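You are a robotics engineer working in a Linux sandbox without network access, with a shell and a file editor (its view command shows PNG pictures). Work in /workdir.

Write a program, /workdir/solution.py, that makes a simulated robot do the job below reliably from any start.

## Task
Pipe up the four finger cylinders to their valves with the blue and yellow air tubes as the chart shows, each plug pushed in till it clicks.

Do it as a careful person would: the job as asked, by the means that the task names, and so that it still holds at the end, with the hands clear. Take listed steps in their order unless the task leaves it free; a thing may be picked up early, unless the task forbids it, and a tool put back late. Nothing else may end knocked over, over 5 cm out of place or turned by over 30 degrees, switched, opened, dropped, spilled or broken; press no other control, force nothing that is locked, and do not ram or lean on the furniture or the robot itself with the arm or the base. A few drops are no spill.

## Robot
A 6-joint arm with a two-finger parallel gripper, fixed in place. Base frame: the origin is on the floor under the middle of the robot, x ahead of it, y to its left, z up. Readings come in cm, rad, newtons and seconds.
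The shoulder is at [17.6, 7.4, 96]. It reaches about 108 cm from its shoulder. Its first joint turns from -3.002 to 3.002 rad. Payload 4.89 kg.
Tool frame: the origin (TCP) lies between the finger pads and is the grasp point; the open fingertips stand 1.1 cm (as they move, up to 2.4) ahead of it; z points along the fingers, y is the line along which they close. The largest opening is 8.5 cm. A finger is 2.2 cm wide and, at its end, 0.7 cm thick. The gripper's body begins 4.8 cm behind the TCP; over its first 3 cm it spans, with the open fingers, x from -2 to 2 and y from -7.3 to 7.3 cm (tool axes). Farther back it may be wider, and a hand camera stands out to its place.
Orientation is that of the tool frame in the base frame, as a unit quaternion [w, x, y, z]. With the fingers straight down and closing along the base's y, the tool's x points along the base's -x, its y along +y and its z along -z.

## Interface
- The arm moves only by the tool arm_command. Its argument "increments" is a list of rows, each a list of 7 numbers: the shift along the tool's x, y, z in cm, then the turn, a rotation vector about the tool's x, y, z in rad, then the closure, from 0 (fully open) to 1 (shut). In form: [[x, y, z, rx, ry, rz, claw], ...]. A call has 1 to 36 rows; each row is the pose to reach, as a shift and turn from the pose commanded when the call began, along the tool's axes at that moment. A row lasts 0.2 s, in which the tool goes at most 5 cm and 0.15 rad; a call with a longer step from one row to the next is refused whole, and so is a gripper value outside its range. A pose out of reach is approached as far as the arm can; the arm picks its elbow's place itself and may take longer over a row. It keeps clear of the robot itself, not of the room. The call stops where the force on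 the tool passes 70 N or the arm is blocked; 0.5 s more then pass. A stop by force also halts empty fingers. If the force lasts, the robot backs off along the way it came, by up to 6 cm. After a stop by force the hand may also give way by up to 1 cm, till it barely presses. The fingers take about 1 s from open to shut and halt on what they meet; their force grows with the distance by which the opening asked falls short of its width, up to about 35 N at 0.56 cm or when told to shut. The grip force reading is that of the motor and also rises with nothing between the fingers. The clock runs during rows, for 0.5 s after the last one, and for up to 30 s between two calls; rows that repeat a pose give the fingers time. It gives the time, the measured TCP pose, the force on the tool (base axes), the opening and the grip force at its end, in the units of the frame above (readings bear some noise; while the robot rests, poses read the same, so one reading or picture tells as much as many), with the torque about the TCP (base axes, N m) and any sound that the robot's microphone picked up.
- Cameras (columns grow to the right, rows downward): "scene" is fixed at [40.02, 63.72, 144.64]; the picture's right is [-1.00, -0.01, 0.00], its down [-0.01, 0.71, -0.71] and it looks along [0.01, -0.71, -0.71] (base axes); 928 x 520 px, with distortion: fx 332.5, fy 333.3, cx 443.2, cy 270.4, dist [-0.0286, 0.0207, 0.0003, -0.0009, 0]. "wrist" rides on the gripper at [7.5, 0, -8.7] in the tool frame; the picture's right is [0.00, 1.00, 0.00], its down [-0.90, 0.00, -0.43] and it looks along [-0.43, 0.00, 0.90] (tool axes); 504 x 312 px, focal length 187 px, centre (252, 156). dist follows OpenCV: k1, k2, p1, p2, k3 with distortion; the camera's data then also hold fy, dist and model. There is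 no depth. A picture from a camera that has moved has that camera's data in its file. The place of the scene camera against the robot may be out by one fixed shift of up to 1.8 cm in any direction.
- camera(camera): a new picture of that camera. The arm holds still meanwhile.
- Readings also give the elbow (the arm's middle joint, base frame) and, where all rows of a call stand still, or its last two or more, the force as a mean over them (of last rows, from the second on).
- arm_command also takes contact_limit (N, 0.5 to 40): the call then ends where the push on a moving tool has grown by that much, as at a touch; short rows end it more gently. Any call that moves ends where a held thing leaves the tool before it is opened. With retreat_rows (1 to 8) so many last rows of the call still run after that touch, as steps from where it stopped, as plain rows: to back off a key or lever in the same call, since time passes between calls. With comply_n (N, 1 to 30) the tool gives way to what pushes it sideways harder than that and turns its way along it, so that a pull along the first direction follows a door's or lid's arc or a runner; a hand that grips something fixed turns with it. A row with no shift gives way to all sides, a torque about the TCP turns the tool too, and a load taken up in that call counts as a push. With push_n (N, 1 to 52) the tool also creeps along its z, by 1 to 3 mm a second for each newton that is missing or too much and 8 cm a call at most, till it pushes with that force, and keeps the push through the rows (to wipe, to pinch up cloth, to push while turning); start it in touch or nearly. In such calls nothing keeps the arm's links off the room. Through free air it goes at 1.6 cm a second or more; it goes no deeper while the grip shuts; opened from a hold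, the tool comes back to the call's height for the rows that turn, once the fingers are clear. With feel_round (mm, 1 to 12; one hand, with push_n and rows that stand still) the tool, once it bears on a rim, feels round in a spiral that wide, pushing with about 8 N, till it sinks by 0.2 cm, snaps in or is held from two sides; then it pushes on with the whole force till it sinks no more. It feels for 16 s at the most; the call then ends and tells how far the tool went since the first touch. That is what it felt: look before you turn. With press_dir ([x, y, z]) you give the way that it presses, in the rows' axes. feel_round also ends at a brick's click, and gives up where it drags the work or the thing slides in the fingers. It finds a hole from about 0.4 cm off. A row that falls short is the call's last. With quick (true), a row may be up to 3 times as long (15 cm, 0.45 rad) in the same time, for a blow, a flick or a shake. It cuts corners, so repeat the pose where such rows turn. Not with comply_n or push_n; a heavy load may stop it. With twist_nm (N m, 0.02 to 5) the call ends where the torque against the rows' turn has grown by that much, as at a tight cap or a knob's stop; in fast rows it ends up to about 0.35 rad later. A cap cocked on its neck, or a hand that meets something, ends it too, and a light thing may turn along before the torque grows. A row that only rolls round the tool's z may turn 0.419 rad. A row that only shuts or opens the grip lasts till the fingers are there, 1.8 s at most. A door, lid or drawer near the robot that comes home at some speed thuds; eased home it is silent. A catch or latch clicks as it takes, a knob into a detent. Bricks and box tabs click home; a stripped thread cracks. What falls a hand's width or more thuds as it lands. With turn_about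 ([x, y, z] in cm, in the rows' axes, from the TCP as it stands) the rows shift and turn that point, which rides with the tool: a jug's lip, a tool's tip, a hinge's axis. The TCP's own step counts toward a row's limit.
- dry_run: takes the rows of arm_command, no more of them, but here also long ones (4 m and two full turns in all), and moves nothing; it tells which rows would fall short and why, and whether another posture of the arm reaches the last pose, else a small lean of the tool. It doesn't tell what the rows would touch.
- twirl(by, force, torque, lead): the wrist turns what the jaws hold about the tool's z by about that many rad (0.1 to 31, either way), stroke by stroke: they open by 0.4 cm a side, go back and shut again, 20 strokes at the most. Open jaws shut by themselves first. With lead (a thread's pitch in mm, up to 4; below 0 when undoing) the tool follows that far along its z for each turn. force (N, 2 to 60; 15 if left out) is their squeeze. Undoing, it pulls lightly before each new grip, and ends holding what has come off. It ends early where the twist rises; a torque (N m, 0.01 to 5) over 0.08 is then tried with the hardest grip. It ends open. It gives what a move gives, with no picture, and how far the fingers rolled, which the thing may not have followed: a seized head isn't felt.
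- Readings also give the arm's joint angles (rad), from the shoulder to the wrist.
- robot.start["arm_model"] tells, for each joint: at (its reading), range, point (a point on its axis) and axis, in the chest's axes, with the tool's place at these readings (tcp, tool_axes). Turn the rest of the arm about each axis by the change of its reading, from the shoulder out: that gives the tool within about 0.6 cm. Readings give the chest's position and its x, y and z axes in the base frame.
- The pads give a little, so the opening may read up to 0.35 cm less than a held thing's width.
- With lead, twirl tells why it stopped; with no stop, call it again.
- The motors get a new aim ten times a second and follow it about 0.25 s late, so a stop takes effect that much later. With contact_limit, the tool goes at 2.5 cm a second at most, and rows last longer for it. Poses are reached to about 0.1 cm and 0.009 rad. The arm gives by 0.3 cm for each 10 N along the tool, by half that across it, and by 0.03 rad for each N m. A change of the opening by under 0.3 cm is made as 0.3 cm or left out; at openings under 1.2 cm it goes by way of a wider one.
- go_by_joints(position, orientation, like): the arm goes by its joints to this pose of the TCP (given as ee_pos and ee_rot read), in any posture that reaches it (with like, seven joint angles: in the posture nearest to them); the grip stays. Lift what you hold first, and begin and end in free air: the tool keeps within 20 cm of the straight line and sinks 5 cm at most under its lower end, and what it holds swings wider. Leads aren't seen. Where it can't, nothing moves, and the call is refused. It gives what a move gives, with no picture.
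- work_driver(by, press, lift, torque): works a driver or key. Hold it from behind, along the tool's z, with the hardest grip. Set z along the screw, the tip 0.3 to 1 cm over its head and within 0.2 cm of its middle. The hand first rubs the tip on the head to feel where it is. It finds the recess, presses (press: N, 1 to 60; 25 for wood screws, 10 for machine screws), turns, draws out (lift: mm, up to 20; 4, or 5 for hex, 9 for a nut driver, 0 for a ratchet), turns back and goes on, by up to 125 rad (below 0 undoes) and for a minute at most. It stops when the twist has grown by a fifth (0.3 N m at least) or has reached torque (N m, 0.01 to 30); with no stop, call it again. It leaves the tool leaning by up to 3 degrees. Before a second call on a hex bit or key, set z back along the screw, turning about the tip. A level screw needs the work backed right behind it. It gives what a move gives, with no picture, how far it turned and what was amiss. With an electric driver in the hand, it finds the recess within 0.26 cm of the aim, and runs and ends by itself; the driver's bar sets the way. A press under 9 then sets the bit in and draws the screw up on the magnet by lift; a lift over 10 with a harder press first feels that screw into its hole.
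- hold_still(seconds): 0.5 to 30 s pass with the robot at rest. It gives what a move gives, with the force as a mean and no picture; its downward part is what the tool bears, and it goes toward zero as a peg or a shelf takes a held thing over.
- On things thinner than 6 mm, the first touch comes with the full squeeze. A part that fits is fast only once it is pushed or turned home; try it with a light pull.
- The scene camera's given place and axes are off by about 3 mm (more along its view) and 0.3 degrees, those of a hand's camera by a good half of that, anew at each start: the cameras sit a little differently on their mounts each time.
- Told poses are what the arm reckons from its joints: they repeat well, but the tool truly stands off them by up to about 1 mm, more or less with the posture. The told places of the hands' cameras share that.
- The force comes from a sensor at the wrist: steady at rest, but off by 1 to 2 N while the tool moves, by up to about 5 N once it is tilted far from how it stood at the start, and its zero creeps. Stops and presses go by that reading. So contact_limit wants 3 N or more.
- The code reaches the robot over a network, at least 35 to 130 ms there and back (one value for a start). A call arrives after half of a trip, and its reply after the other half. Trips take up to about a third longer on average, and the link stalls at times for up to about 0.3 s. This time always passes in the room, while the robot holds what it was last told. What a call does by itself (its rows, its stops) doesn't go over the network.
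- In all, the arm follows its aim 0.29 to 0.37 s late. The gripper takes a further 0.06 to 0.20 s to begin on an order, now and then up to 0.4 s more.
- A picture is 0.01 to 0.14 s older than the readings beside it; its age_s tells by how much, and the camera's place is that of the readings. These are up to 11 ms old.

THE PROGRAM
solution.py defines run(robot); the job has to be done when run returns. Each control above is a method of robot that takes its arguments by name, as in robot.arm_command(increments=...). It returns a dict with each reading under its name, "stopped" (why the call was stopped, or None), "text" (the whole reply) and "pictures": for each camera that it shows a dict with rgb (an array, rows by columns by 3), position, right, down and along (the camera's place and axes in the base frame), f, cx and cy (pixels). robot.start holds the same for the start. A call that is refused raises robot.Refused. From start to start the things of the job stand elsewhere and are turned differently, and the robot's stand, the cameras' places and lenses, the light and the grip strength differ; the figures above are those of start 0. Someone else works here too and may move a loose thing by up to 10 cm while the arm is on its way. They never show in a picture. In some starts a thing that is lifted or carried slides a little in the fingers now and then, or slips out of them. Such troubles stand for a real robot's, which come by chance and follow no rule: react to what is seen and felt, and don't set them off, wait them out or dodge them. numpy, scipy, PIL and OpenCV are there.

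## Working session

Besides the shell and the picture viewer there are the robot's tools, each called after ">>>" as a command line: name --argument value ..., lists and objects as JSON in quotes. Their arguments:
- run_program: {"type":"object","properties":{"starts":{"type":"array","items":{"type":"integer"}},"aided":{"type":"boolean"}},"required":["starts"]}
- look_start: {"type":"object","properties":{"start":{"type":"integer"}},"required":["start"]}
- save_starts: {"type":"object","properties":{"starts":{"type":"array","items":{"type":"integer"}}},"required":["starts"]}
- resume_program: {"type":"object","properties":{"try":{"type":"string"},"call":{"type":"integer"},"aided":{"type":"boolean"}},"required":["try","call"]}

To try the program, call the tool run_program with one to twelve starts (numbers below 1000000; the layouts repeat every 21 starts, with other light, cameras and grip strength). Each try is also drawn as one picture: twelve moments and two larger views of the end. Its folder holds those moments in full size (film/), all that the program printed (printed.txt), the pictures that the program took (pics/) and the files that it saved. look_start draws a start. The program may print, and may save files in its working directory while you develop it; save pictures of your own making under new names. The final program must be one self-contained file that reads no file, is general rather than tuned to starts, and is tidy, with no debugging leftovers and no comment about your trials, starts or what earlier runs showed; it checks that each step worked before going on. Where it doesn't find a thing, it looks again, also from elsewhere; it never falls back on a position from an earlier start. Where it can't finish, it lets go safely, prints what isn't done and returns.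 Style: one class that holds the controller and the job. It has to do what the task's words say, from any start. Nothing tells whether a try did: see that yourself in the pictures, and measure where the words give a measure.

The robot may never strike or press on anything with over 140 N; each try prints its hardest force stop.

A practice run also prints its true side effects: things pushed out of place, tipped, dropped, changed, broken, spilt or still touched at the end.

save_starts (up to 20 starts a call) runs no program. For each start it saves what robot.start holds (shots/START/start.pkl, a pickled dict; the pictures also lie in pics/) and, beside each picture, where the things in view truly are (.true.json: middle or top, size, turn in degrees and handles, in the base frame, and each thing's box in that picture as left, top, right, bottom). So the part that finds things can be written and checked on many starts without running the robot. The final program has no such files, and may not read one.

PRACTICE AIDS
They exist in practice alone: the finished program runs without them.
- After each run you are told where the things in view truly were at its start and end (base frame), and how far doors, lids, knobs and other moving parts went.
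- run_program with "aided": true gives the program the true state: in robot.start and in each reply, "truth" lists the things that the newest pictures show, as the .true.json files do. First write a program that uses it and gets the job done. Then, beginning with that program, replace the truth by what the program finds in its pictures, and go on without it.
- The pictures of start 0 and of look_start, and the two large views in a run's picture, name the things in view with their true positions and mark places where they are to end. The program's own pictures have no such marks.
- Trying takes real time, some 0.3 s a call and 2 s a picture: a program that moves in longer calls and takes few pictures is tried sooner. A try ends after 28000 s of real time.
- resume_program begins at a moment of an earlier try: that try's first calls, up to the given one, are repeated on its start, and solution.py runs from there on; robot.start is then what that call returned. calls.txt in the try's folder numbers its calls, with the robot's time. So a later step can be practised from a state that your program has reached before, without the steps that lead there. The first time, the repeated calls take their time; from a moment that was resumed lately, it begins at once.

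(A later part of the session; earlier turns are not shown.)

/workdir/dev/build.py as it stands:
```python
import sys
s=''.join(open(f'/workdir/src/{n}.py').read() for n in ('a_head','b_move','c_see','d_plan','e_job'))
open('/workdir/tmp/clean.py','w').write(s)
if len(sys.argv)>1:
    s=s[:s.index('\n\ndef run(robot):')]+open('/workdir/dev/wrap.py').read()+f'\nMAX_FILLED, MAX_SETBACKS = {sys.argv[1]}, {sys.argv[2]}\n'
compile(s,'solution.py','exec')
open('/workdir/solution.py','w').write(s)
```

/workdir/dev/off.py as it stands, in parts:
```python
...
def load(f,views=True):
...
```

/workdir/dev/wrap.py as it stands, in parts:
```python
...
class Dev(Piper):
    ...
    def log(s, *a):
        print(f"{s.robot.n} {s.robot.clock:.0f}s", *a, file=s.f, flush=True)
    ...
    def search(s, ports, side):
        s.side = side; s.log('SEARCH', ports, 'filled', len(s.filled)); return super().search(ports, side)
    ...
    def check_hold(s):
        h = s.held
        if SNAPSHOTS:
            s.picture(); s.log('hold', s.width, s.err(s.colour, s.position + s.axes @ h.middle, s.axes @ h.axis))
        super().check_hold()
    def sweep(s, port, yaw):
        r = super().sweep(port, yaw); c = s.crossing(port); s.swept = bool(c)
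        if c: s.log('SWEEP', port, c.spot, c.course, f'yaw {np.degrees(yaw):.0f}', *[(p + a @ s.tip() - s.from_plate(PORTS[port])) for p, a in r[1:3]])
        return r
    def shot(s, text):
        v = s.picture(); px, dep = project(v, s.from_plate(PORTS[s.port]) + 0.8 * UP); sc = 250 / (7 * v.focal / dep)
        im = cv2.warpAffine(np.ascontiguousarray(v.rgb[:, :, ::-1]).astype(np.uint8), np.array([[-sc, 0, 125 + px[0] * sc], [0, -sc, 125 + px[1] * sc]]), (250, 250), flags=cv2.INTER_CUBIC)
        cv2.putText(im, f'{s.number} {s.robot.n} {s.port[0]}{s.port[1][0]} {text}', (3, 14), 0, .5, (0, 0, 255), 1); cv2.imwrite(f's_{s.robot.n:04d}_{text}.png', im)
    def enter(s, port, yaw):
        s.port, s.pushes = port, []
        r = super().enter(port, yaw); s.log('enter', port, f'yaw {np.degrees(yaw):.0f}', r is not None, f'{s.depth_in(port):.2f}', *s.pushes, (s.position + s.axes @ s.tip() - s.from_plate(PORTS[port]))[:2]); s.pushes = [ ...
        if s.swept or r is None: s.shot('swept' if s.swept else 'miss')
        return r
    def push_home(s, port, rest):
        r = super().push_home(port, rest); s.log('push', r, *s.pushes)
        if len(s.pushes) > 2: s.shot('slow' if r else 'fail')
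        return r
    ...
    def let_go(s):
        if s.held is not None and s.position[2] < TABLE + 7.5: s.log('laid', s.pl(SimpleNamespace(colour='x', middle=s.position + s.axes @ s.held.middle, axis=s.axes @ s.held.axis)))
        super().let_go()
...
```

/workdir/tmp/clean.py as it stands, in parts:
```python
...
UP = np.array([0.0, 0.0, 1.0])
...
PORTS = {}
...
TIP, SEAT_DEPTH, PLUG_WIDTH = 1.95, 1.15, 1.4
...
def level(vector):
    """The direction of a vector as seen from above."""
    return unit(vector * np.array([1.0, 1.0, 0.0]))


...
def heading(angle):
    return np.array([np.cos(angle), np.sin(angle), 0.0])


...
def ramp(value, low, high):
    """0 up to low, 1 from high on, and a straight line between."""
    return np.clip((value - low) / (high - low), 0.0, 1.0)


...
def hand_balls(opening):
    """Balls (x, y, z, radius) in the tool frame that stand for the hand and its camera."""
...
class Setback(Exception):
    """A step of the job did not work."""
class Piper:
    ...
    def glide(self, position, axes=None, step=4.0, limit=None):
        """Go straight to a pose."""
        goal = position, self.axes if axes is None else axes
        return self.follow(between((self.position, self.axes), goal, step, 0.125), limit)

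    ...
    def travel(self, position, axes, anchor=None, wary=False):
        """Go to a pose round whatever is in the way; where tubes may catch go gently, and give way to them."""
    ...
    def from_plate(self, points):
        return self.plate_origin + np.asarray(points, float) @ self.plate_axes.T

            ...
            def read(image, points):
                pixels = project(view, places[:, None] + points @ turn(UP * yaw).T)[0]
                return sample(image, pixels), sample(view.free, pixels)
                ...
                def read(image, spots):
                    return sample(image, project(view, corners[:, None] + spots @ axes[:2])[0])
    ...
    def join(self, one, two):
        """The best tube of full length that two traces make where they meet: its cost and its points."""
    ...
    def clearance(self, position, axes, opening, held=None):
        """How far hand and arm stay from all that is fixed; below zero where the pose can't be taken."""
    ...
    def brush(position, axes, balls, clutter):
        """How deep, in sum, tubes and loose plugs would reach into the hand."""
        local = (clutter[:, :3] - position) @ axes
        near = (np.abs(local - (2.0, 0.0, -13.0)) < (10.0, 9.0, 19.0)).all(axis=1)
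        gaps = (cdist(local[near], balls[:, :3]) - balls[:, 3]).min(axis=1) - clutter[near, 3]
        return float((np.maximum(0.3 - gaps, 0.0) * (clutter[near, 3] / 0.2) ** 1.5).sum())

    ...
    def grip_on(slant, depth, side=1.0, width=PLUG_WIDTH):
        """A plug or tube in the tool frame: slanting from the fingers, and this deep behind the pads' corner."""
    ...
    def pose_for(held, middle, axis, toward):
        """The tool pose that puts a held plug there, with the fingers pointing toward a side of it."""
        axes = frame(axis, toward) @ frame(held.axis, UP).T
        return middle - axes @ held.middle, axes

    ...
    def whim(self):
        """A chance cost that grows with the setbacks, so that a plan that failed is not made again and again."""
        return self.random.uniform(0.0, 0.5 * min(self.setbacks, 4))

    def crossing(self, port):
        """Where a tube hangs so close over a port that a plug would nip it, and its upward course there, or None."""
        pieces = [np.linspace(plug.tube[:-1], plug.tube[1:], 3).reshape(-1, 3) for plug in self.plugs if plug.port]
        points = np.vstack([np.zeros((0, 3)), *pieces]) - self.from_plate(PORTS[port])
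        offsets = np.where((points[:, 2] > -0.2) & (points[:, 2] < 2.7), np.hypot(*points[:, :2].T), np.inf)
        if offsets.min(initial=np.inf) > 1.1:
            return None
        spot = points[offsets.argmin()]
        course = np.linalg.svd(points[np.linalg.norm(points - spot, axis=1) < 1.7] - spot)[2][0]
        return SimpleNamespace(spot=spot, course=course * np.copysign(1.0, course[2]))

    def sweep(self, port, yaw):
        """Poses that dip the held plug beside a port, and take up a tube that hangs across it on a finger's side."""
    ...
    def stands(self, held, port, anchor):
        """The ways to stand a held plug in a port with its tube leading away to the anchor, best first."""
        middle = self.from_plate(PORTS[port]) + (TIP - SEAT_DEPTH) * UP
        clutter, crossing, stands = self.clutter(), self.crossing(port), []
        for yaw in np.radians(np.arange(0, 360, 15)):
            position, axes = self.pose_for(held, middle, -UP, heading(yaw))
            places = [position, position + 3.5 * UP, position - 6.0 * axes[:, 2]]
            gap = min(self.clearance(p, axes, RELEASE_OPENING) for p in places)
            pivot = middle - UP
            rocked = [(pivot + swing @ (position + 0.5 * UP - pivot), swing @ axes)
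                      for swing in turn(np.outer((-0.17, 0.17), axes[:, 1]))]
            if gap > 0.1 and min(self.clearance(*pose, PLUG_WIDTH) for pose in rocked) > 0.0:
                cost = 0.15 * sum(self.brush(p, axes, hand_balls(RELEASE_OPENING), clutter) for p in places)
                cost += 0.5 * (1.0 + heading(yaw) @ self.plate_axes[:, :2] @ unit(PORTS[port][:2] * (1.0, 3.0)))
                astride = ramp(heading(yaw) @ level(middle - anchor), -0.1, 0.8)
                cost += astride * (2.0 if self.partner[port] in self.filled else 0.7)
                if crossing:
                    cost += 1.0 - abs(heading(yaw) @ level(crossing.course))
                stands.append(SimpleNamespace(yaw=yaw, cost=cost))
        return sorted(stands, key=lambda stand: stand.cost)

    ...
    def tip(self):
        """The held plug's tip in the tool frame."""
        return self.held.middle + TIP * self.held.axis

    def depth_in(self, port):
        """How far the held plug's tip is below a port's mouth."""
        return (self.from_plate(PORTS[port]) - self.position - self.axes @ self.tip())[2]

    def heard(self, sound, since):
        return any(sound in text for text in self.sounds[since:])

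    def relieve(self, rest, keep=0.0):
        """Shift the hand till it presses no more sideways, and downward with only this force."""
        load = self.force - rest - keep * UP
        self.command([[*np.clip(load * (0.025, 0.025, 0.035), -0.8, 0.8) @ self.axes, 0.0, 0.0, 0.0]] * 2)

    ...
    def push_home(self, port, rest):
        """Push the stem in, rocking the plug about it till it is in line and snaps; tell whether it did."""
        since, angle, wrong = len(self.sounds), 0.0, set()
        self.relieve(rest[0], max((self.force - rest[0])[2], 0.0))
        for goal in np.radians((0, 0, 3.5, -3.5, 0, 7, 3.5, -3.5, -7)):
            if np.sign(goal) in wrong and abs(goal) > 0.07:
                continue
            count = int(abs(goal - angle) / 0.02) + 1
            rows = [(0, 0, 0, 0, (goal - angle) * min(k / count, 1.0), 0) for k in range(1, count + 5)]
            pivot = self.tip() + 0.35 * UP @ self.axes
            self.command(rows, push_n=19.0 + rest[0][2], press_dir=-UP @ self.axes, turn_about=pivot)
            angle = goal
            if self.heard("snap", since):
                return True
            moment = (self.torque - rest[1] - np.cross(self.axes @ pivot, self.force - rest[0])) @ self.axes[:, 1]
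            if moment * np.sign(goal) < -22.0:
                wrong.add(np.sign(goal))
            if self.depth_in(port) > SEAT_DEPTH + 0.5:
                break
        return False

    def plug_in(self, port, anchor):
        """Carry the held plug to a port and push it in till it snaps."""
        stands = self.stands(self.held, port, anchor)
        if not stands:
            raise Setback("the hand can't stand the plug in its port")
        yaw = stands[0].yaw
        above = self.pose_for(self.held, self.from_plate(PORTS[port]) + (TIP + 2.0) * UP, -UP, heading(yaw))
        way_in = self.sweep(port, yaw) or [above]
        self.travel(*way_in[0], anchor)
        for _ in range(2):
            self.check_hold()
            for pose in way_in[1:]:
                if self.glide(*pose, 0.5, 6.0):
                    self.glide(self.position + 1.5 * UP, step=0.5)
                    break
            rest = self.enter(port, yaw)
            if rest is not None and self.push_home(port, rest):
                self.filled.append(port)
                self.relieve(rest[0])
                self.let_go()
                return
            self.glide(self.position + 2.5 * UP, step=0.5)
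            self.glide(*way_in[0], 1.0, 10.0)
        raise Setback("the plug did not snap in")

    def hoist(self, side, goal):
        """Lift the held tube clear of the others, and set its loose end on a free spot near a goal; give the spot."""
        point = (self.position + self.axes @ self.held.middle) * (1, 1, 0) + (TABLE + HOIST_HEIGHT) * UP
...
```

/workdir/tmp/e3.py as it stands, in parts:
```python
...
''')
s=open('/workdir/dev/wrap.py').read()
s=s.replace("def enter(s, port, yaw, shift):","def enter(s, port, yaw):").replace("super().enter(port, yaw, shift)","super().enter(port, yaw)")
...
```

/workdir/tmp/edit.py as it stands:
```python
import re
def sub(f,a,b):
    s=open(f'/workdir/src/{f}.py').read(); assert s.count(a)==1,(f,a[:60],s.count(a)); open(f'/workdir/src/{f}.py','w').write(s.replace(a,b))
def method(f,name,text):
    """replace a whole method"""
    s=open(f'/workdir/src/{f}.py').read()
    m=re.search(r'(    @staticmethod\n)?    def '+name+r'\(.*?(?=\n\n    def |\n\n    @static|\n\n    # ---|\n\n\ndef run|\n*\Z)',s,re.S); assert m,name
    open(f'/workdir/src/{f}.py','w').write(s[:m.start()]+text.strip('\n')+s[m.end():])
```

```bash
cd /workdir; cat tmp/near.py; python3 - <<'E'
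import pickle
R=sorted(pickle.load(open('tmp/near.pkl','rb')))
print(len(R))
for r in R:
    if r[0]<1.3: print(r)
E
```

```text
import sys; sys.path.insert(0,'/workdir/dev')
from off import *
import re
rows=[]
for d in sorted(glob.glob('/workdir/runs/01[34]_start*')):
    L=open(d+'/log.txt').read().split('\n'); stock=None; hold=None
    for i,l in enumerate(L):
        if ' stock ' in l: stock=int(l.split()[0])
        if ' hold ' in l: hold=int(l.split()[0])
        m=re.search(r"enter \('(.)', '(\w+)'\) yaw (\d+) (\w+) (\S+)",l)
        if m:
            port=(m.group(1),m.group(2)); nxt=next((x for x in L[i+1:i+4] if ' push ' in x),'') if m.group(4)=='True' else ''
            P,_,D=load(f'{d}/d_{stock:04d}_stock.pkl',False)
            pts=[np.linspace(a,b,4) for p in P.plugs if p.port and p.mate and p.mate.port for a,b in zip(p.tube,p.tube[1:])]
            if pts:
                q=P.to_plate(np.vstack(pts))-PORTS[port]; q=q[(q[:,2]>-0.6)&(q[:,2]<5)]
            r=np.hypot(q[:,0],q[:,1]) if pts else []
            near=(r.min(),q[r.argmin(),2]) if len(r) else (9,0)
            rows.append((near[0],near[1],d[-11:].strip('/'),hold,port[0]+port[1][0],m.group(4),m.group(5),' '.join(nxt.split()[3:])))
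pickle.dump(rows,open('/workdir/tmp/near.pkl','wb'))
print(len(rows))
for r in sorted(rows):
    if r[0]<1.3 or r[5]=='False' or len(r[7].split())>5: print(f'{r[0]:.2f} z{r[1]:.1f}',*r[2:])
import collections
print(collections.Counter(len(r[7].split())-1 for r in rows))
dep=np.array([float(r[7].split(':')[-1]) for r in rows if r[7].startswith('True')]); print(np.percentile(dep,[0,1,5,25,50,75,95,100]))
400
(np.float64(0.014573577569869193), np.float64(0.7072641671570636), '013_start1', 1011, 'Db', 'True', '0.87', 'False 0:1.16 0:1.17 3:1.21 -7:1.23 3:1.24 7:1.26 -3:1.25 -7:1.30')
(np.float64(0.014573577569869193), np.float64(0.7072641671570636), '013_start1', 1026, 'Db', 'True', '0.45', 'True 0:1.18 0:1.28 3:1.37')
(np.float64(0.06147899309838573), np.float64(2.8276441512625325), '014_start31', 317, 'Ab', 'True', '0.59', 'True 0:1.04 0:1.47')
(np.float64(0.14865967571825792), np.float64(1.5307405106230974), '014_start34', 631, '3y', 'True', '0.73', 'False 0:0.90 0:0.94 3:1.00 -7:1.00 3:1.06 7:1.09 -3:1.10 -7:1.12 -3:1.11')
(np.float64(0.14865967571825792), np.float64(1.5307405106230974), '014_start34', 649, '3y', 'True', '0.80', 'True 0:0.99 0:1.10 3:1.13 -7:1.16 3:1.38')
(np.float64(0.20446509967092968), np.float64(4.526338239594168), '014_start25', 669, 'Db', 'True', '0.50', 'True 0:1.20')
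(np.float64(0.26928984350215385), np.float64(2.7478119752528425), '014_start41', 317, 'Ab', 'True', '0.47', 'True 0:1.28')
(np.float64(0.30128577202004114), np.float64(2.2459086414813907), '014_start28', 317, 'Ab', 'True', '0.92', 'True 0:1.39')
(np.float64(0.34266883960371913), np.float64(2.3157130818810074), '013_start20', 419, '2b', 'True', '0.66', 'True 0:0.84 0:1.01 3:1.13')
(np.float64(0.3470521807072497), np.float64(1.4424005845247834), '013_start20', 1110, '3y', 'True', '0.46', 'False 0:0.77 0:0.95 3:1.08 -7:1.24 3:1.37 7:1.73')
(np.float64(0.3470521807072497), np.float64(1.4424005845247834), '013_start20', 1122, '3y', 'True', '0.93', 'False 0:1.42 0:1.49 3:1.67')
(np.float64(0.3470521807072497), np.float64(1.4424005845247834), '013_start20', 1131, '3y', 'True', '0.74', 'False 0:0.74 0:0.74 3:0.74 -7:0.73 3:0.76 7:0.79 -3:0.77 -7:0.77 -3:0.77 17:0.79 -3:0.81 -14:0.75 -3:0.76 24:0.87 -28:0.88')
(np.float64(0.3470521807072497), np.float64(1.4424005845247834), '013_start20', 1152, '3y', 'True', '0.94', 'False 0:0.95 0:0.95 3:0.96 -7:0.96 3:0.93 7:0.95 -3:0.96 -7:0.94 -3:0.95 17:0.95 -3:0.98 -14:0.96 -3:1.05 24:1.22 -28:1.70')
(np.float64(0.37148583118760314), np.float64(1.0324088967482723), '013_start20', 1666, '3y', 'True', '0.65', 'True 0:0.93 0:0.97 3:1.05 -7:1.06 3:1.24')
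(np.float64(0.385129768417839), np.float64(1.182776195423493), '014_start34', 564, '3y', 'True', '0.75', 'False 0:1.02 0:1.04 3:1.07 -7:1.10 3:1.12 3:1.16 -7:1.13 -3:1.14')
(np.float64(0.385129768417839), np.float64(1.182776195423493), '014_start34', 579, '3y', 'True', '0.75', 'False 0:0.98 0:1.02 3:1.06 -7:1.17 3:1.25 3:1.30 -7:1.28 -3:1.23')
(np.float64(0.398031119176232), np.float64(1.4075355976733945), '013_start20', 1006, '3y', 'True', '0.48', 'False 0:0.94 0:0.99 3:1.17 -7:1.33 3:1.47 7:1.58 -3:1.61 -7:1.64')
(np.float64(0.398031119176232), np.float64(1.4075355976733945), '013_start20', 1021, '3y', 'True', '0.87', 'False 0:1.45 0:1.56 3:1.57 -7:1.63 3:1.65 7:1.73')
(np.float64(0.398031119176232), np.float64(1.4075355976733945), '013_start20', 1033, '3y', 'True', '0.66', 'False 0:0.67 0:0.67 3:0.65 -7:0.64 3:0.65 7:0.66 -3:0.68 -7:0.66 -3:0.63 17:0.68 -3:0.69 -14:0.66 -3:0.65 24:0.74 -28:0.81')
(np.float64(0.398031119176232), np.float64(1.4075355976733945), '013_start20', 1054, '3y', 'True', '0.83', 'False 0:0.82 0:0.82 3:0.84 -7:0.83 3:0.83 7:0.82 -3:0.83 -7:0.84 -3:0.85 17:0.85 -3:0.85 -14:0.92 -3:0.93 24:0.97 -28:1.33')
(np.float64(0.40866925233483076), np.float64(1.4226699241739809), '013_start20', 1227, '3y', 'True', '0.96', 'False 0:1.18 0:1.20 3:1.26 -7:1.26 3:1.29 7:1.34 -3:1.36 -7:1.36 -3:1.36')
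(np.float64(0.40866925233483076), np.float64(1.4226699241739809), '013_start20', 1245, '3y', 'True', '0.71', 'False 0:1.20 0:1.33 3:1.41 -7:1.39 3:1.42 7:1.47 -3:1.49 -7:1.46 -3:1.47')
(np.float64(0.40866925233483076), np.float64(1.4226699241739809), '013_start20', 1260, '3y', 'True', '0.50', 'False 0:0.51 0:0.50 3:0.53 -7:0.51 3:0.53 7:0.57 -3:0.58 -7:0.52 -3:0.52 17:0.65 -3:0.62 -14:0.60 -3:0.58 24:0.75 -28:0.81')
(np.float64(0.40866925233483076), np.float64(1.4226699241739809), '013_start20', 1283, '3y', 'True', '0.85', 'False 0:0.85 0:0.85 3:0.87 -7:0.87 3:0.87 7:0.86 -3:0.88 -7:0.89 -3:0.88 17:0.94 -3:0.96 -14:0.98 -3:1.01 24:1.32 -28:1.78')
(np.float64(0.46238476153866803), np.float64(1.7908675046257727), '013_start20', 873, '3y', 'True', '0.50', 'False 0:0.89 0:0.90 3:0.98 -7:1.03 3:1.12 7:1.28 -3:1.31 -7:1.35 -3:1.37')
(np.float64(0.46238476153866803), np.float64(1.7908675046257727), '013_start20', 888, '3y', 'True', '0.71', 'False 0:1.20 0:1.31 3:1.36 -7:1.40 3:1.42 7:1.55 -3:1.60 -7:1.59')
(np.float64(0.46238476153866803), np.float64(1.7908675046257727), '013_start20', 904, '3y', 'True', '0.63', 'False 0:0.64 0:0.64 3:0.65 -7:0.64 3:0.64 7:0.71 -3:0.70 -7:0.70 -3:0.68 17:0.85 -3:0.84 -14:0.87 -3:0.85 24:1.21 -28:1.46')
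(np.float64(0.46238476153866803), np.float64(1.7908675046257727), '013_start20', 925, '3y', 'True', '0.91', 'False 0:1.47 0:1.46 3:1.47 -7:1.46 3:1.47 7:1.56 -3:1.54 -7:1.59 -3:1.65')
(np.float64(0.4704764138440658), np.float64(1.8576234632619997), '014_start41', 644, 'Db', 'True', '0.68', 'True 0:0.96 0:0.98 3:1.55')
(np.float64(0.5560012008545235), np.float64(3.194529671510736), '014_start22', 305, 'Ab', 'True', '0.77', 'True 0:1.20')
(np.float64(0.6010071456133099), np.float64(2.457888982512756), '013_start3', 528, 'Cb', 'True', '0.46', 'True 0:0.81 0:0.88 3:0.92 -7:1.33')
(np.float64(0.6271496916702913), np.float64(3.074287556040936), '014_start34', 757, '3b', 'True', '0.51', 'True 0:1.23')
(np.float64(0.6564753185552399), np.float64(2.854664446214919), '014_start41', 281, '2b', 'True', '0.67', 'True 0:1.33')
(np.float64(0.6699093462220518), np.float64(2.2917910353092257), '014_start31', 279, '2b', 'True', '0.51', 'True 0:1.14')
(np.float64(0.6884068444149586), np.float64(0.7003219433676069), '014_start31', 512, '3y', 'True', '0.88', 'True 0:1.36')
(np.float64(0.7149426863476466), np.float64(0.7682532611675796), '014_start41', 520, '3y', 'True', '0.71', 'True 0:1.16')
(np.float64(0.7413607826324048), np.float64(3.242476619377186), '014_start40', 307, 'Ab', 'True', '0.77', 'True 0:1.30')
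(np.float64(0.7504900581218003), np.float64(3.797657015465134), '014_start37', 306, 'Ab', 'True', '0.50', 'True 0:1.32')
(np.float64(0.784951869793144), np.float64(3.4892758624856697), '013_start4', 298, 'Ab', 'True', '0.53', 'True 0:1.31')
(np.float64(0.7849984375664795), np.float64(4.1442499763277425), '014_start27', 312, 'Ab', 'True', '0.55', 'True 0:1.22')
(np.float64(0.8281188308154188), np.float64(0.3472075125088532), '013_start20', 1434, '3b', 'True', '0.40', 'True 0:0.92 0:1.33')
(np.float64(0.856958015327806), np.float64(0.48646886849746807), '013_start4', 196, 'Ay', 'True', '0.41', 'False 0:0.86 0:0.97 3:1.04 -7:1.04 3:1.06 7:1.12 -3:1.18 -7:1.15 -3:1.15')
(np.float64(0.856958015327806), np.float64(0.48646886849746807), '013_start4', 211, 'Ay', 'True', '0.53', 'True 0:0.97 0:1.11 3:1.16 -7:1.17 3:1.22 7:1.27 -3:1.30 -7:1.35')
(np.float64(0.950012463267483), np.float64(1.488113018995202), '014_start27', 510, '3y', 'True', '0.69', 'True 0:1.19')
(np.float64(0.9829507823368524), np.float64(3.4420274435703817), '013_start8', 461, 'Cb', 'True', '0.73', 'True 0:1.18')
(np.float64(0.9961397990467789), np.float64(0.15708050145441543), '013_start16', 824, 'Db', 'True', '0.74', 'True 0:0.78 0:0.79 3:1.26')
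(np.float64(1.0651220635473677), np.float64(3.0945953625536315), '014_start35', 556, 'Cb', 'True', '0.74', 'True 0:1.25')
(np.float64(1.1196733808371067), np.float64(-0.03225079180576618), '014_start35', 401, 'Ab', 'True', '0.84', 'True 0:1.36')
(np.float64(1.1442727650069835), np.float64(3.5126727733439598), '014_start27', 272, '2b', 'True', '0.44', 'True 0:1.02 0:1.26')
(np.float64(1.1687143185419702), np.float64(2.9304158632105253), '014_start34', 522, 'Cb', 'True', '0.70', 'True 0:0.79 0:0.80 3:0.84 -7:1.39')
(np.float64(1.215333841792494), np.float64(-0.454463398541308), '013_start20', 380, 'Ab', 'True', '0.53', 'True 0:1.33')
(np.float64(1.2978380113661283), np.float64(4.996081962021885), '014_start22', 608, '3b', 'False', '-1.17', '')
(np.float64(1.2978380113661283), np.float64(4.996081962021885), '014_start22', 616, '3b', 'False', '-1.11', '')
```

```bash
cd /workdir; cp -r src src_v6; cat > tmp/e_nip.py <<'E'
import sys; sys.path.insert(0,'/workdir/tmp')
from edit import *
method('d_plan','crossing','''
    def crossing(self, port):
        """Where a tube hangs nearest over a port, its upward course there and whether a plug would nip it; or None."""
        pieces = [np.linspace(plug.tube[:-1], plug.tube[1:], 3).reshape(-1, 3) for plug in self.plugs if plug.port]
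        points = np.vstack([np.zeros((0, 3)), *pieces]) - self.from_plate(PORTS[port])
        offsets = np.hypot(*points[:, :2].T) + 0.2 * np.maximum(points[:, 2] - 3.0, 0.0) + 9.0 * (points[:, 2] < -0.2)
        if offsets.min(initial=np.inf) > 2.5:
            return None
        spot = points[offsets.argmin()]
        course = np.linalg.svd(points[np.linalg.norm(points - spot, axis=1) < 1.7] - spot)[2][0]
        return SimpleNamespace(spot=spot, course=course * np.copysign(1.0, course[2]), nips=offsets.min() < 1.1)
''')
method('d_plan','sweep','''
    def ways_in(self, port, yaw):
        """Ways to bring the held plug over a port, best first: straight, or dipping beside it to take a tube aside."""
        def poses(*places):
            return [self.pose_for(self.held, middle + place, -UP, heading(yaw)) for place in places]

        middle, crossing = self.from_plate(PORTS[port]) + TIP * UP, self.crossing(port)
        if crossing is None:
            return [poses(2.0 * UP)] * 2
        along, clutter, low = level(crossing.course), self.clutter(), ramp(-crossing.spot[2], -2.5, -0.7)
        ways = [(9.0 if crossing.nips else -9.0, poses(2.0 * UP))]
        for ahead, aside in product((along, -along), (np.cross(UP, along), np.cross(along, UP))):
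            offset = np.clip(crossing.spot @ aside, -1.1, 1.1)
            start, end = (1.5 * ahead + way * aside for way in (min(offset, 0.3) - 2.3, offset + 1.0 + low))
            way = poses(start + np.clip(crossing.spot[2] + 1.0, 2.0, 6.0) * UP, start - UP, end - UP, end + 0.35 * UP)
            if min(self.clearance(*pose, PLUG_WIDTH, self.held) for pose in way) > 0.1:
                cost = 0.15 * self.brush(*way[1], hand_balls(PLUG_WIDTH), clutter) - (0.7 + low) * offset
                cost -= 1.2 * heading(yaw) @ aside + 2.0 * crossing.course[2] * (ahead @ along)
                ways.append((cost + self.whim(), way))
        return [way for _, way in sorted(ways, key=lambda way: way[0])] + [poses(2.0 * UP)]
''')
sub('d_plan',"                if crossing:\n","                if crossing and crossing.nips:\n")
sub('e_job','''        """Push the stem in, rocking the plug about it till it is in line and snaps; tell whether it did."""
''','''        """Push the stem in, rocking the plug about it till it is in line; tell whether it snapped home.

        A plug that snaps without a jump inwards has a tube nipped under its nut.
        """
''')
sub('e_job','''            pivot = self.tip() + 0.35 * UP @ self.axes
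''','''            pivot, depth = self.tip() + 0.35 * UP @ self.axes, self.depth_in(port)
''')
sub('e_job','''            if self.heard("snap", since):
                return True
''','''            if self.heard("snap", since):
                return self.depth_in(port) - depth > 0.145 or self.setbacks > 3
''')
method('e_job','plug_in','''
    def plug_in(self, port, anchor):
        """Carry the held plug to a port and push it in till it snaps."""
        stands = self.stands(self.held, port, anchor)
        if not stands:
            raise Setback("the hand can't stand the plug in its port")
        yaw = stands[0].yaw
        for attempt, (above, *dips) in enumerate(self.ways_in(port, yaw)[:4]):
            if attempt:
                self.glide(*above, 1.0, 10.0)
            else:
                self.travel(*above, anchor)
            self.check_hold()
            for pose in dips:
                if self.glide(*pose, 0.5, 6.0):
                    self.glide(self.position + 1.5 * UP, step=0.5)
                    break
            rest = self.enter(port, yaw)
            if rest is not None and self.push_home(port, rest):
                self.filled.append(port)
                self.relieve(rest[0])
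                self.let_go()
                return
            self.glide(self.position + 2.0 * UP, step=0.5)
            self.glide(self.position + max(above[0][2] - self.position[2], 0.5) * UP, step=1.0, limit=10.0)
        raise Setback("the plug did not snap home")
''')
E
python3 tmp/e_nip.py
python3 - <<'E'
s=open('/workdir/dev/wrap.py').read()
a=s.index('    def sweep(s, port, yaw):'); b=s.index('    def shot(s, text):')
s=s[:a]+'''    def ways_in(s, port, yaw):
        R = super().ways_in(port, yaw); c = s.crossing(port); s.swept = bool(c and c.nips)
        if c: s.log('SWEEP' if c.nips else 'near', port, c.spot, c.course, f'yaw {np.degrees(yaw):.0f}', *[f"| {len(r)} " + ' '.join(str((p + a @ s.tip() - s.from_plate(PORTS[port]))[:2].round(1)) for p, a in r[1:3]) for r in R[:4 if c.nips else 2]])
        return R
'''+s[b:]
s=s.replace("if len(s.pushes) > 2: s.shot('slow' if r else 'fail')","if len(s.pushes) > 2 or not r: s.shot('slow' if r else 'fail')")
open('/workdir/dev/wrap.py','w').write(s)
E
cat > tmp/sw.py <<'E'
import sys; sys.path.insert(0,'/workdir/dev')
from off import *
import re
n=0;k=0
for d in sorted(glob.glob('/workdir/runs/019_start*')):
    stock=None
    for l in open(d+'/log.txt'):
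        if ' stock ' in l: stock=int(l.split()[0])
        m=re.search(r"enter \('(.)', '(\w+)'\) yaw (\d+) (\w+) (\S+)",l)
        if not m: continue
        port=(m.group(1),m.group(2)); n+=1
        P,_,D=load(f'{d}/d_{stock:04d}_stock.pkl',False)
        P.plugs=[p for p in P.plugs if p.port and p.port!=P.partner[port]]
        P.held=P.grip_on(np.radians(40),0.58); c=P.crossing(port)
        if c is None: continue
        k+=1
        if not c.nips: continue
        st=P.stands(P.held,port,P.from_plate(PORTS[P.partner[port]])); W=P.ways_in(port,st[0].yaw)
        print(d[-8:],l.split()[0],port[0]+port[1][0],c.spot,c.course,round(np.degrees(st[0].yaw)),len(W),*[(p+a@P.tip()-P.from_plate(PORTS[port]))[:2].round(1) for p,a in W[0][1:3]])
print(n,k)
E
OMP_NUM_THREADS=1 python3 tmp/sw.py
```

```text
start105 467 Cb [ 0.04 -0.22  5.29] [-0.64 -0.76  0.12] 90 6 [ 0.9 -2.7] [-1.6 -0.6]
start105 823 Db [-0.37  0.52  1.65] [0.64 0.38 0.67] 60 6 [ 2.3 -1. ] [0.2 2.6]
start107 276 2b [ 0.79 -0.4   3.16] [0.21 0.91 0.36] 330 5 [-1.6  1.9] [2.2 1. ]
start107 315 Ab [0.18 0.35 3.09] [ 0.79 -0.39  0.48] 300 6 [2.5 1.8] [ 1.1 -1.2]
start107 477 Cb [-0.51  0.48  3.62] [0.75 0.57 0.34] 120 6 [ 2.4 -0.7] [0.2 2.3]
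start107 522 3y [-0.03 -0.86  1.23] [0.94 0.08 0.33] 15 5 [1.3 2.1] [ 1.7 -2.4]
start107 642 Db [0.06 0.09 0.26] [-0.37 -0.93  0.02] 60 6 [ 1.6 -2.2] [-2.4 -0.7]
start107 662 Db [0.06 0.09 0.26] [-0.37 -0.93  0.02] 60 6 [ 1.6 -2.2] [-2.4 -0.7]
start107 762 Db [0.2  0.13 0.32] [0.21 0.97 0.12] 60 6 [-2.4 -1. ] [ 1.8 -1.9]
start108 658 Ab [0.02 0.37 4.67] [-0.94  0.34  0.07] 255 6 [2.3 2. ] [ 1.2 -1.1]
start108 867 Cb [-0.61  0.79  1.  ] [0.89 0.29 0.34] 120 6 [ 2.  -1.4] [0.6 3.1]
start109 692 Db [ 0.05 -0.05  4.53] [0.67 0.41 0.62] 60 6 [ 2.5 -1.3] [0.8 1.6]
start114 287 2b [ 0.96 -0.05  3.51] [0.22 0.89 0.4 ] 30 4 [-2.3 -1. ] [ 1.5 -1.9]
start114 324 Ab [0.19 0.17 3.87] [ 0.79 -0.36  0.49] 300 6 [2.4 1.7] [ 1.  -1.3]
start114 339 Ab [0.19 0.17 3.87] [ 0.79 -0.36  0.49] 300 6 [2.4 1.7] [ 1.  -1.3]
start114 545 3y [ 0.   -0.95  1.57] [0.93 0.27 0.24] 15 5 [0.9 2.3] [ 2.1 -1.9]
start114 635 3b [-1.01  0.24  2.55] [-0.    0.99  0.11] 45 5 [-3.3  1.5] [-0.   1.5]
start120 374 Ab [ 0.04 -0.15  0.63] [0.58 0.78 0.22] 240 6 [-0.9  2.5] [ 2.6 -0.1]
start120 394 Ab [ 0.04 -0.15  0.63] [0.58 0.78 0.22] 240 6 [-0.9  2.5] [ 2.6 -0.1]
start120 718 Db [ 0.34 -0.51  4.55] [0.71 0.48 0.51] 60 6 [ 2.9 -1.6] [1.  1.2]
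_start20 280 2b [-0.16  0.04  4.65] [0.12 0.98 0.17] 75 5 [-2.3  1.8] [1.  1.4]
_start20 322 Ab [0.1  0.03 1.07] [ 0.62 -0.32  0.72] 300 6 [2.4 1.4] [ 0.5 -2.2]
_start20 529 3y [-0.21  0.2   0.92] [0.86 0.22 0.47] 0 6 [ 2.  -1.6] [0.9 2.4]
_start20 612 3b [ 0.24 -0.09  3.42] [ 0.04 -1.    0.04] 30 5 [-2.  -1.6] [ 1.3 -1.5]
_start20 633 3b [ 0.24 -0.09  3.42] [ 0.04 -1.    0.04] 30 5 [-2.  -1.6] [ 1.3 -1.5]
_start27 311 Ab [0.42 0.59 4.45] [ 0.82 -0.44  0.37] 300 6 [2.8 1.9] [ 1.2 -1. ]
_start27 518 3y [ 0.15 -0.77  1.28] [0.93 0.12 0.35] 15 5 [1.2 2.2] [ 1.8 -2.2]
_start28 320 Ab [0.04 0.25 2.16] [ 0.61 -0.43  0.66] 300 6 [2.7 1.2] [ 0.7 -1.7]
_start28 669 Db [0.16 0.01 5.01] [ 0.1  -0.96  0.26] 75 6 [-2.  -1.7] [ 1.3 -1.4]
_start31 312 Ab [0.41 0.55 2.9 ] [ 0.61 -0.46  0.65] 300 6 [3.  1.5] [ 1.  -1.1]
_start34 339 2b [ 0.99 -0.21  3.35] [0.18 0.89 0.43] 330 4 [-1.7  1.9] [2.3 1.1]
_start34 378 Ab [ 0.09 -0.08  3.16] [ 0.82 -0.28  0.51] 300 6 [2.1 1.7] [ 1.1 -1.5]
_start34 583 3y [ 0.28 -1.06  2.09] [0.92 0.16 0.35] 0 6 [1.1 2.2] [ 1.9 -2. ]
_start34 701 3b [-0.31  0.11  5.55] [-0.2   0.98  0.03] 30 6 [-2.2 -2. ] [ 1.  -1.3]
_start41 272 2b [ 0.78 -0.09  3.17] [0.2  0.88 0.44] 330 5 [-1.6  1.9] [2.1 1.1]
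_start41 315 Ab [-0.01 -0.28  2.93] [ 0.76 -0.28  0.59] 300 6 [2.1 1.4] [ 1.  -1.7]
_start41 527 3y [ 0.22 -0.81  1.37] [0.86 0.22 0.45] 15 5 [0.9 2.3] [ 2.1 -2. ]
_start41 654 Db [ 0.28 -0.31  0.77] [0.6  0.51 0.61] 60 6 [-0.1  2.5] [ 2.7 -0.8]
205 48
```

```bash
cd /workdir; python3 dev/build.py; python3 tmp/lint.py; python3 dev/build.py 16 10
```

```text
once: ['__init__']
nodoc ['unit', 'turn', 'heading', 'angle_between', 'run', '__init__', 'set_grip', 'picture', 'from_plate', 'to_plate', 'set_plate', 'hidden_by_plate', 'heard', 'best', 'report', 'scores', 'misfit', 'sound', 'length', 'poses', 'sight', 'cheapest', 'grips', 'read', 'misfit', 'slopes', 'read', 'read']
1662 lines; over120: 0 max 120
attr never read {None}
```

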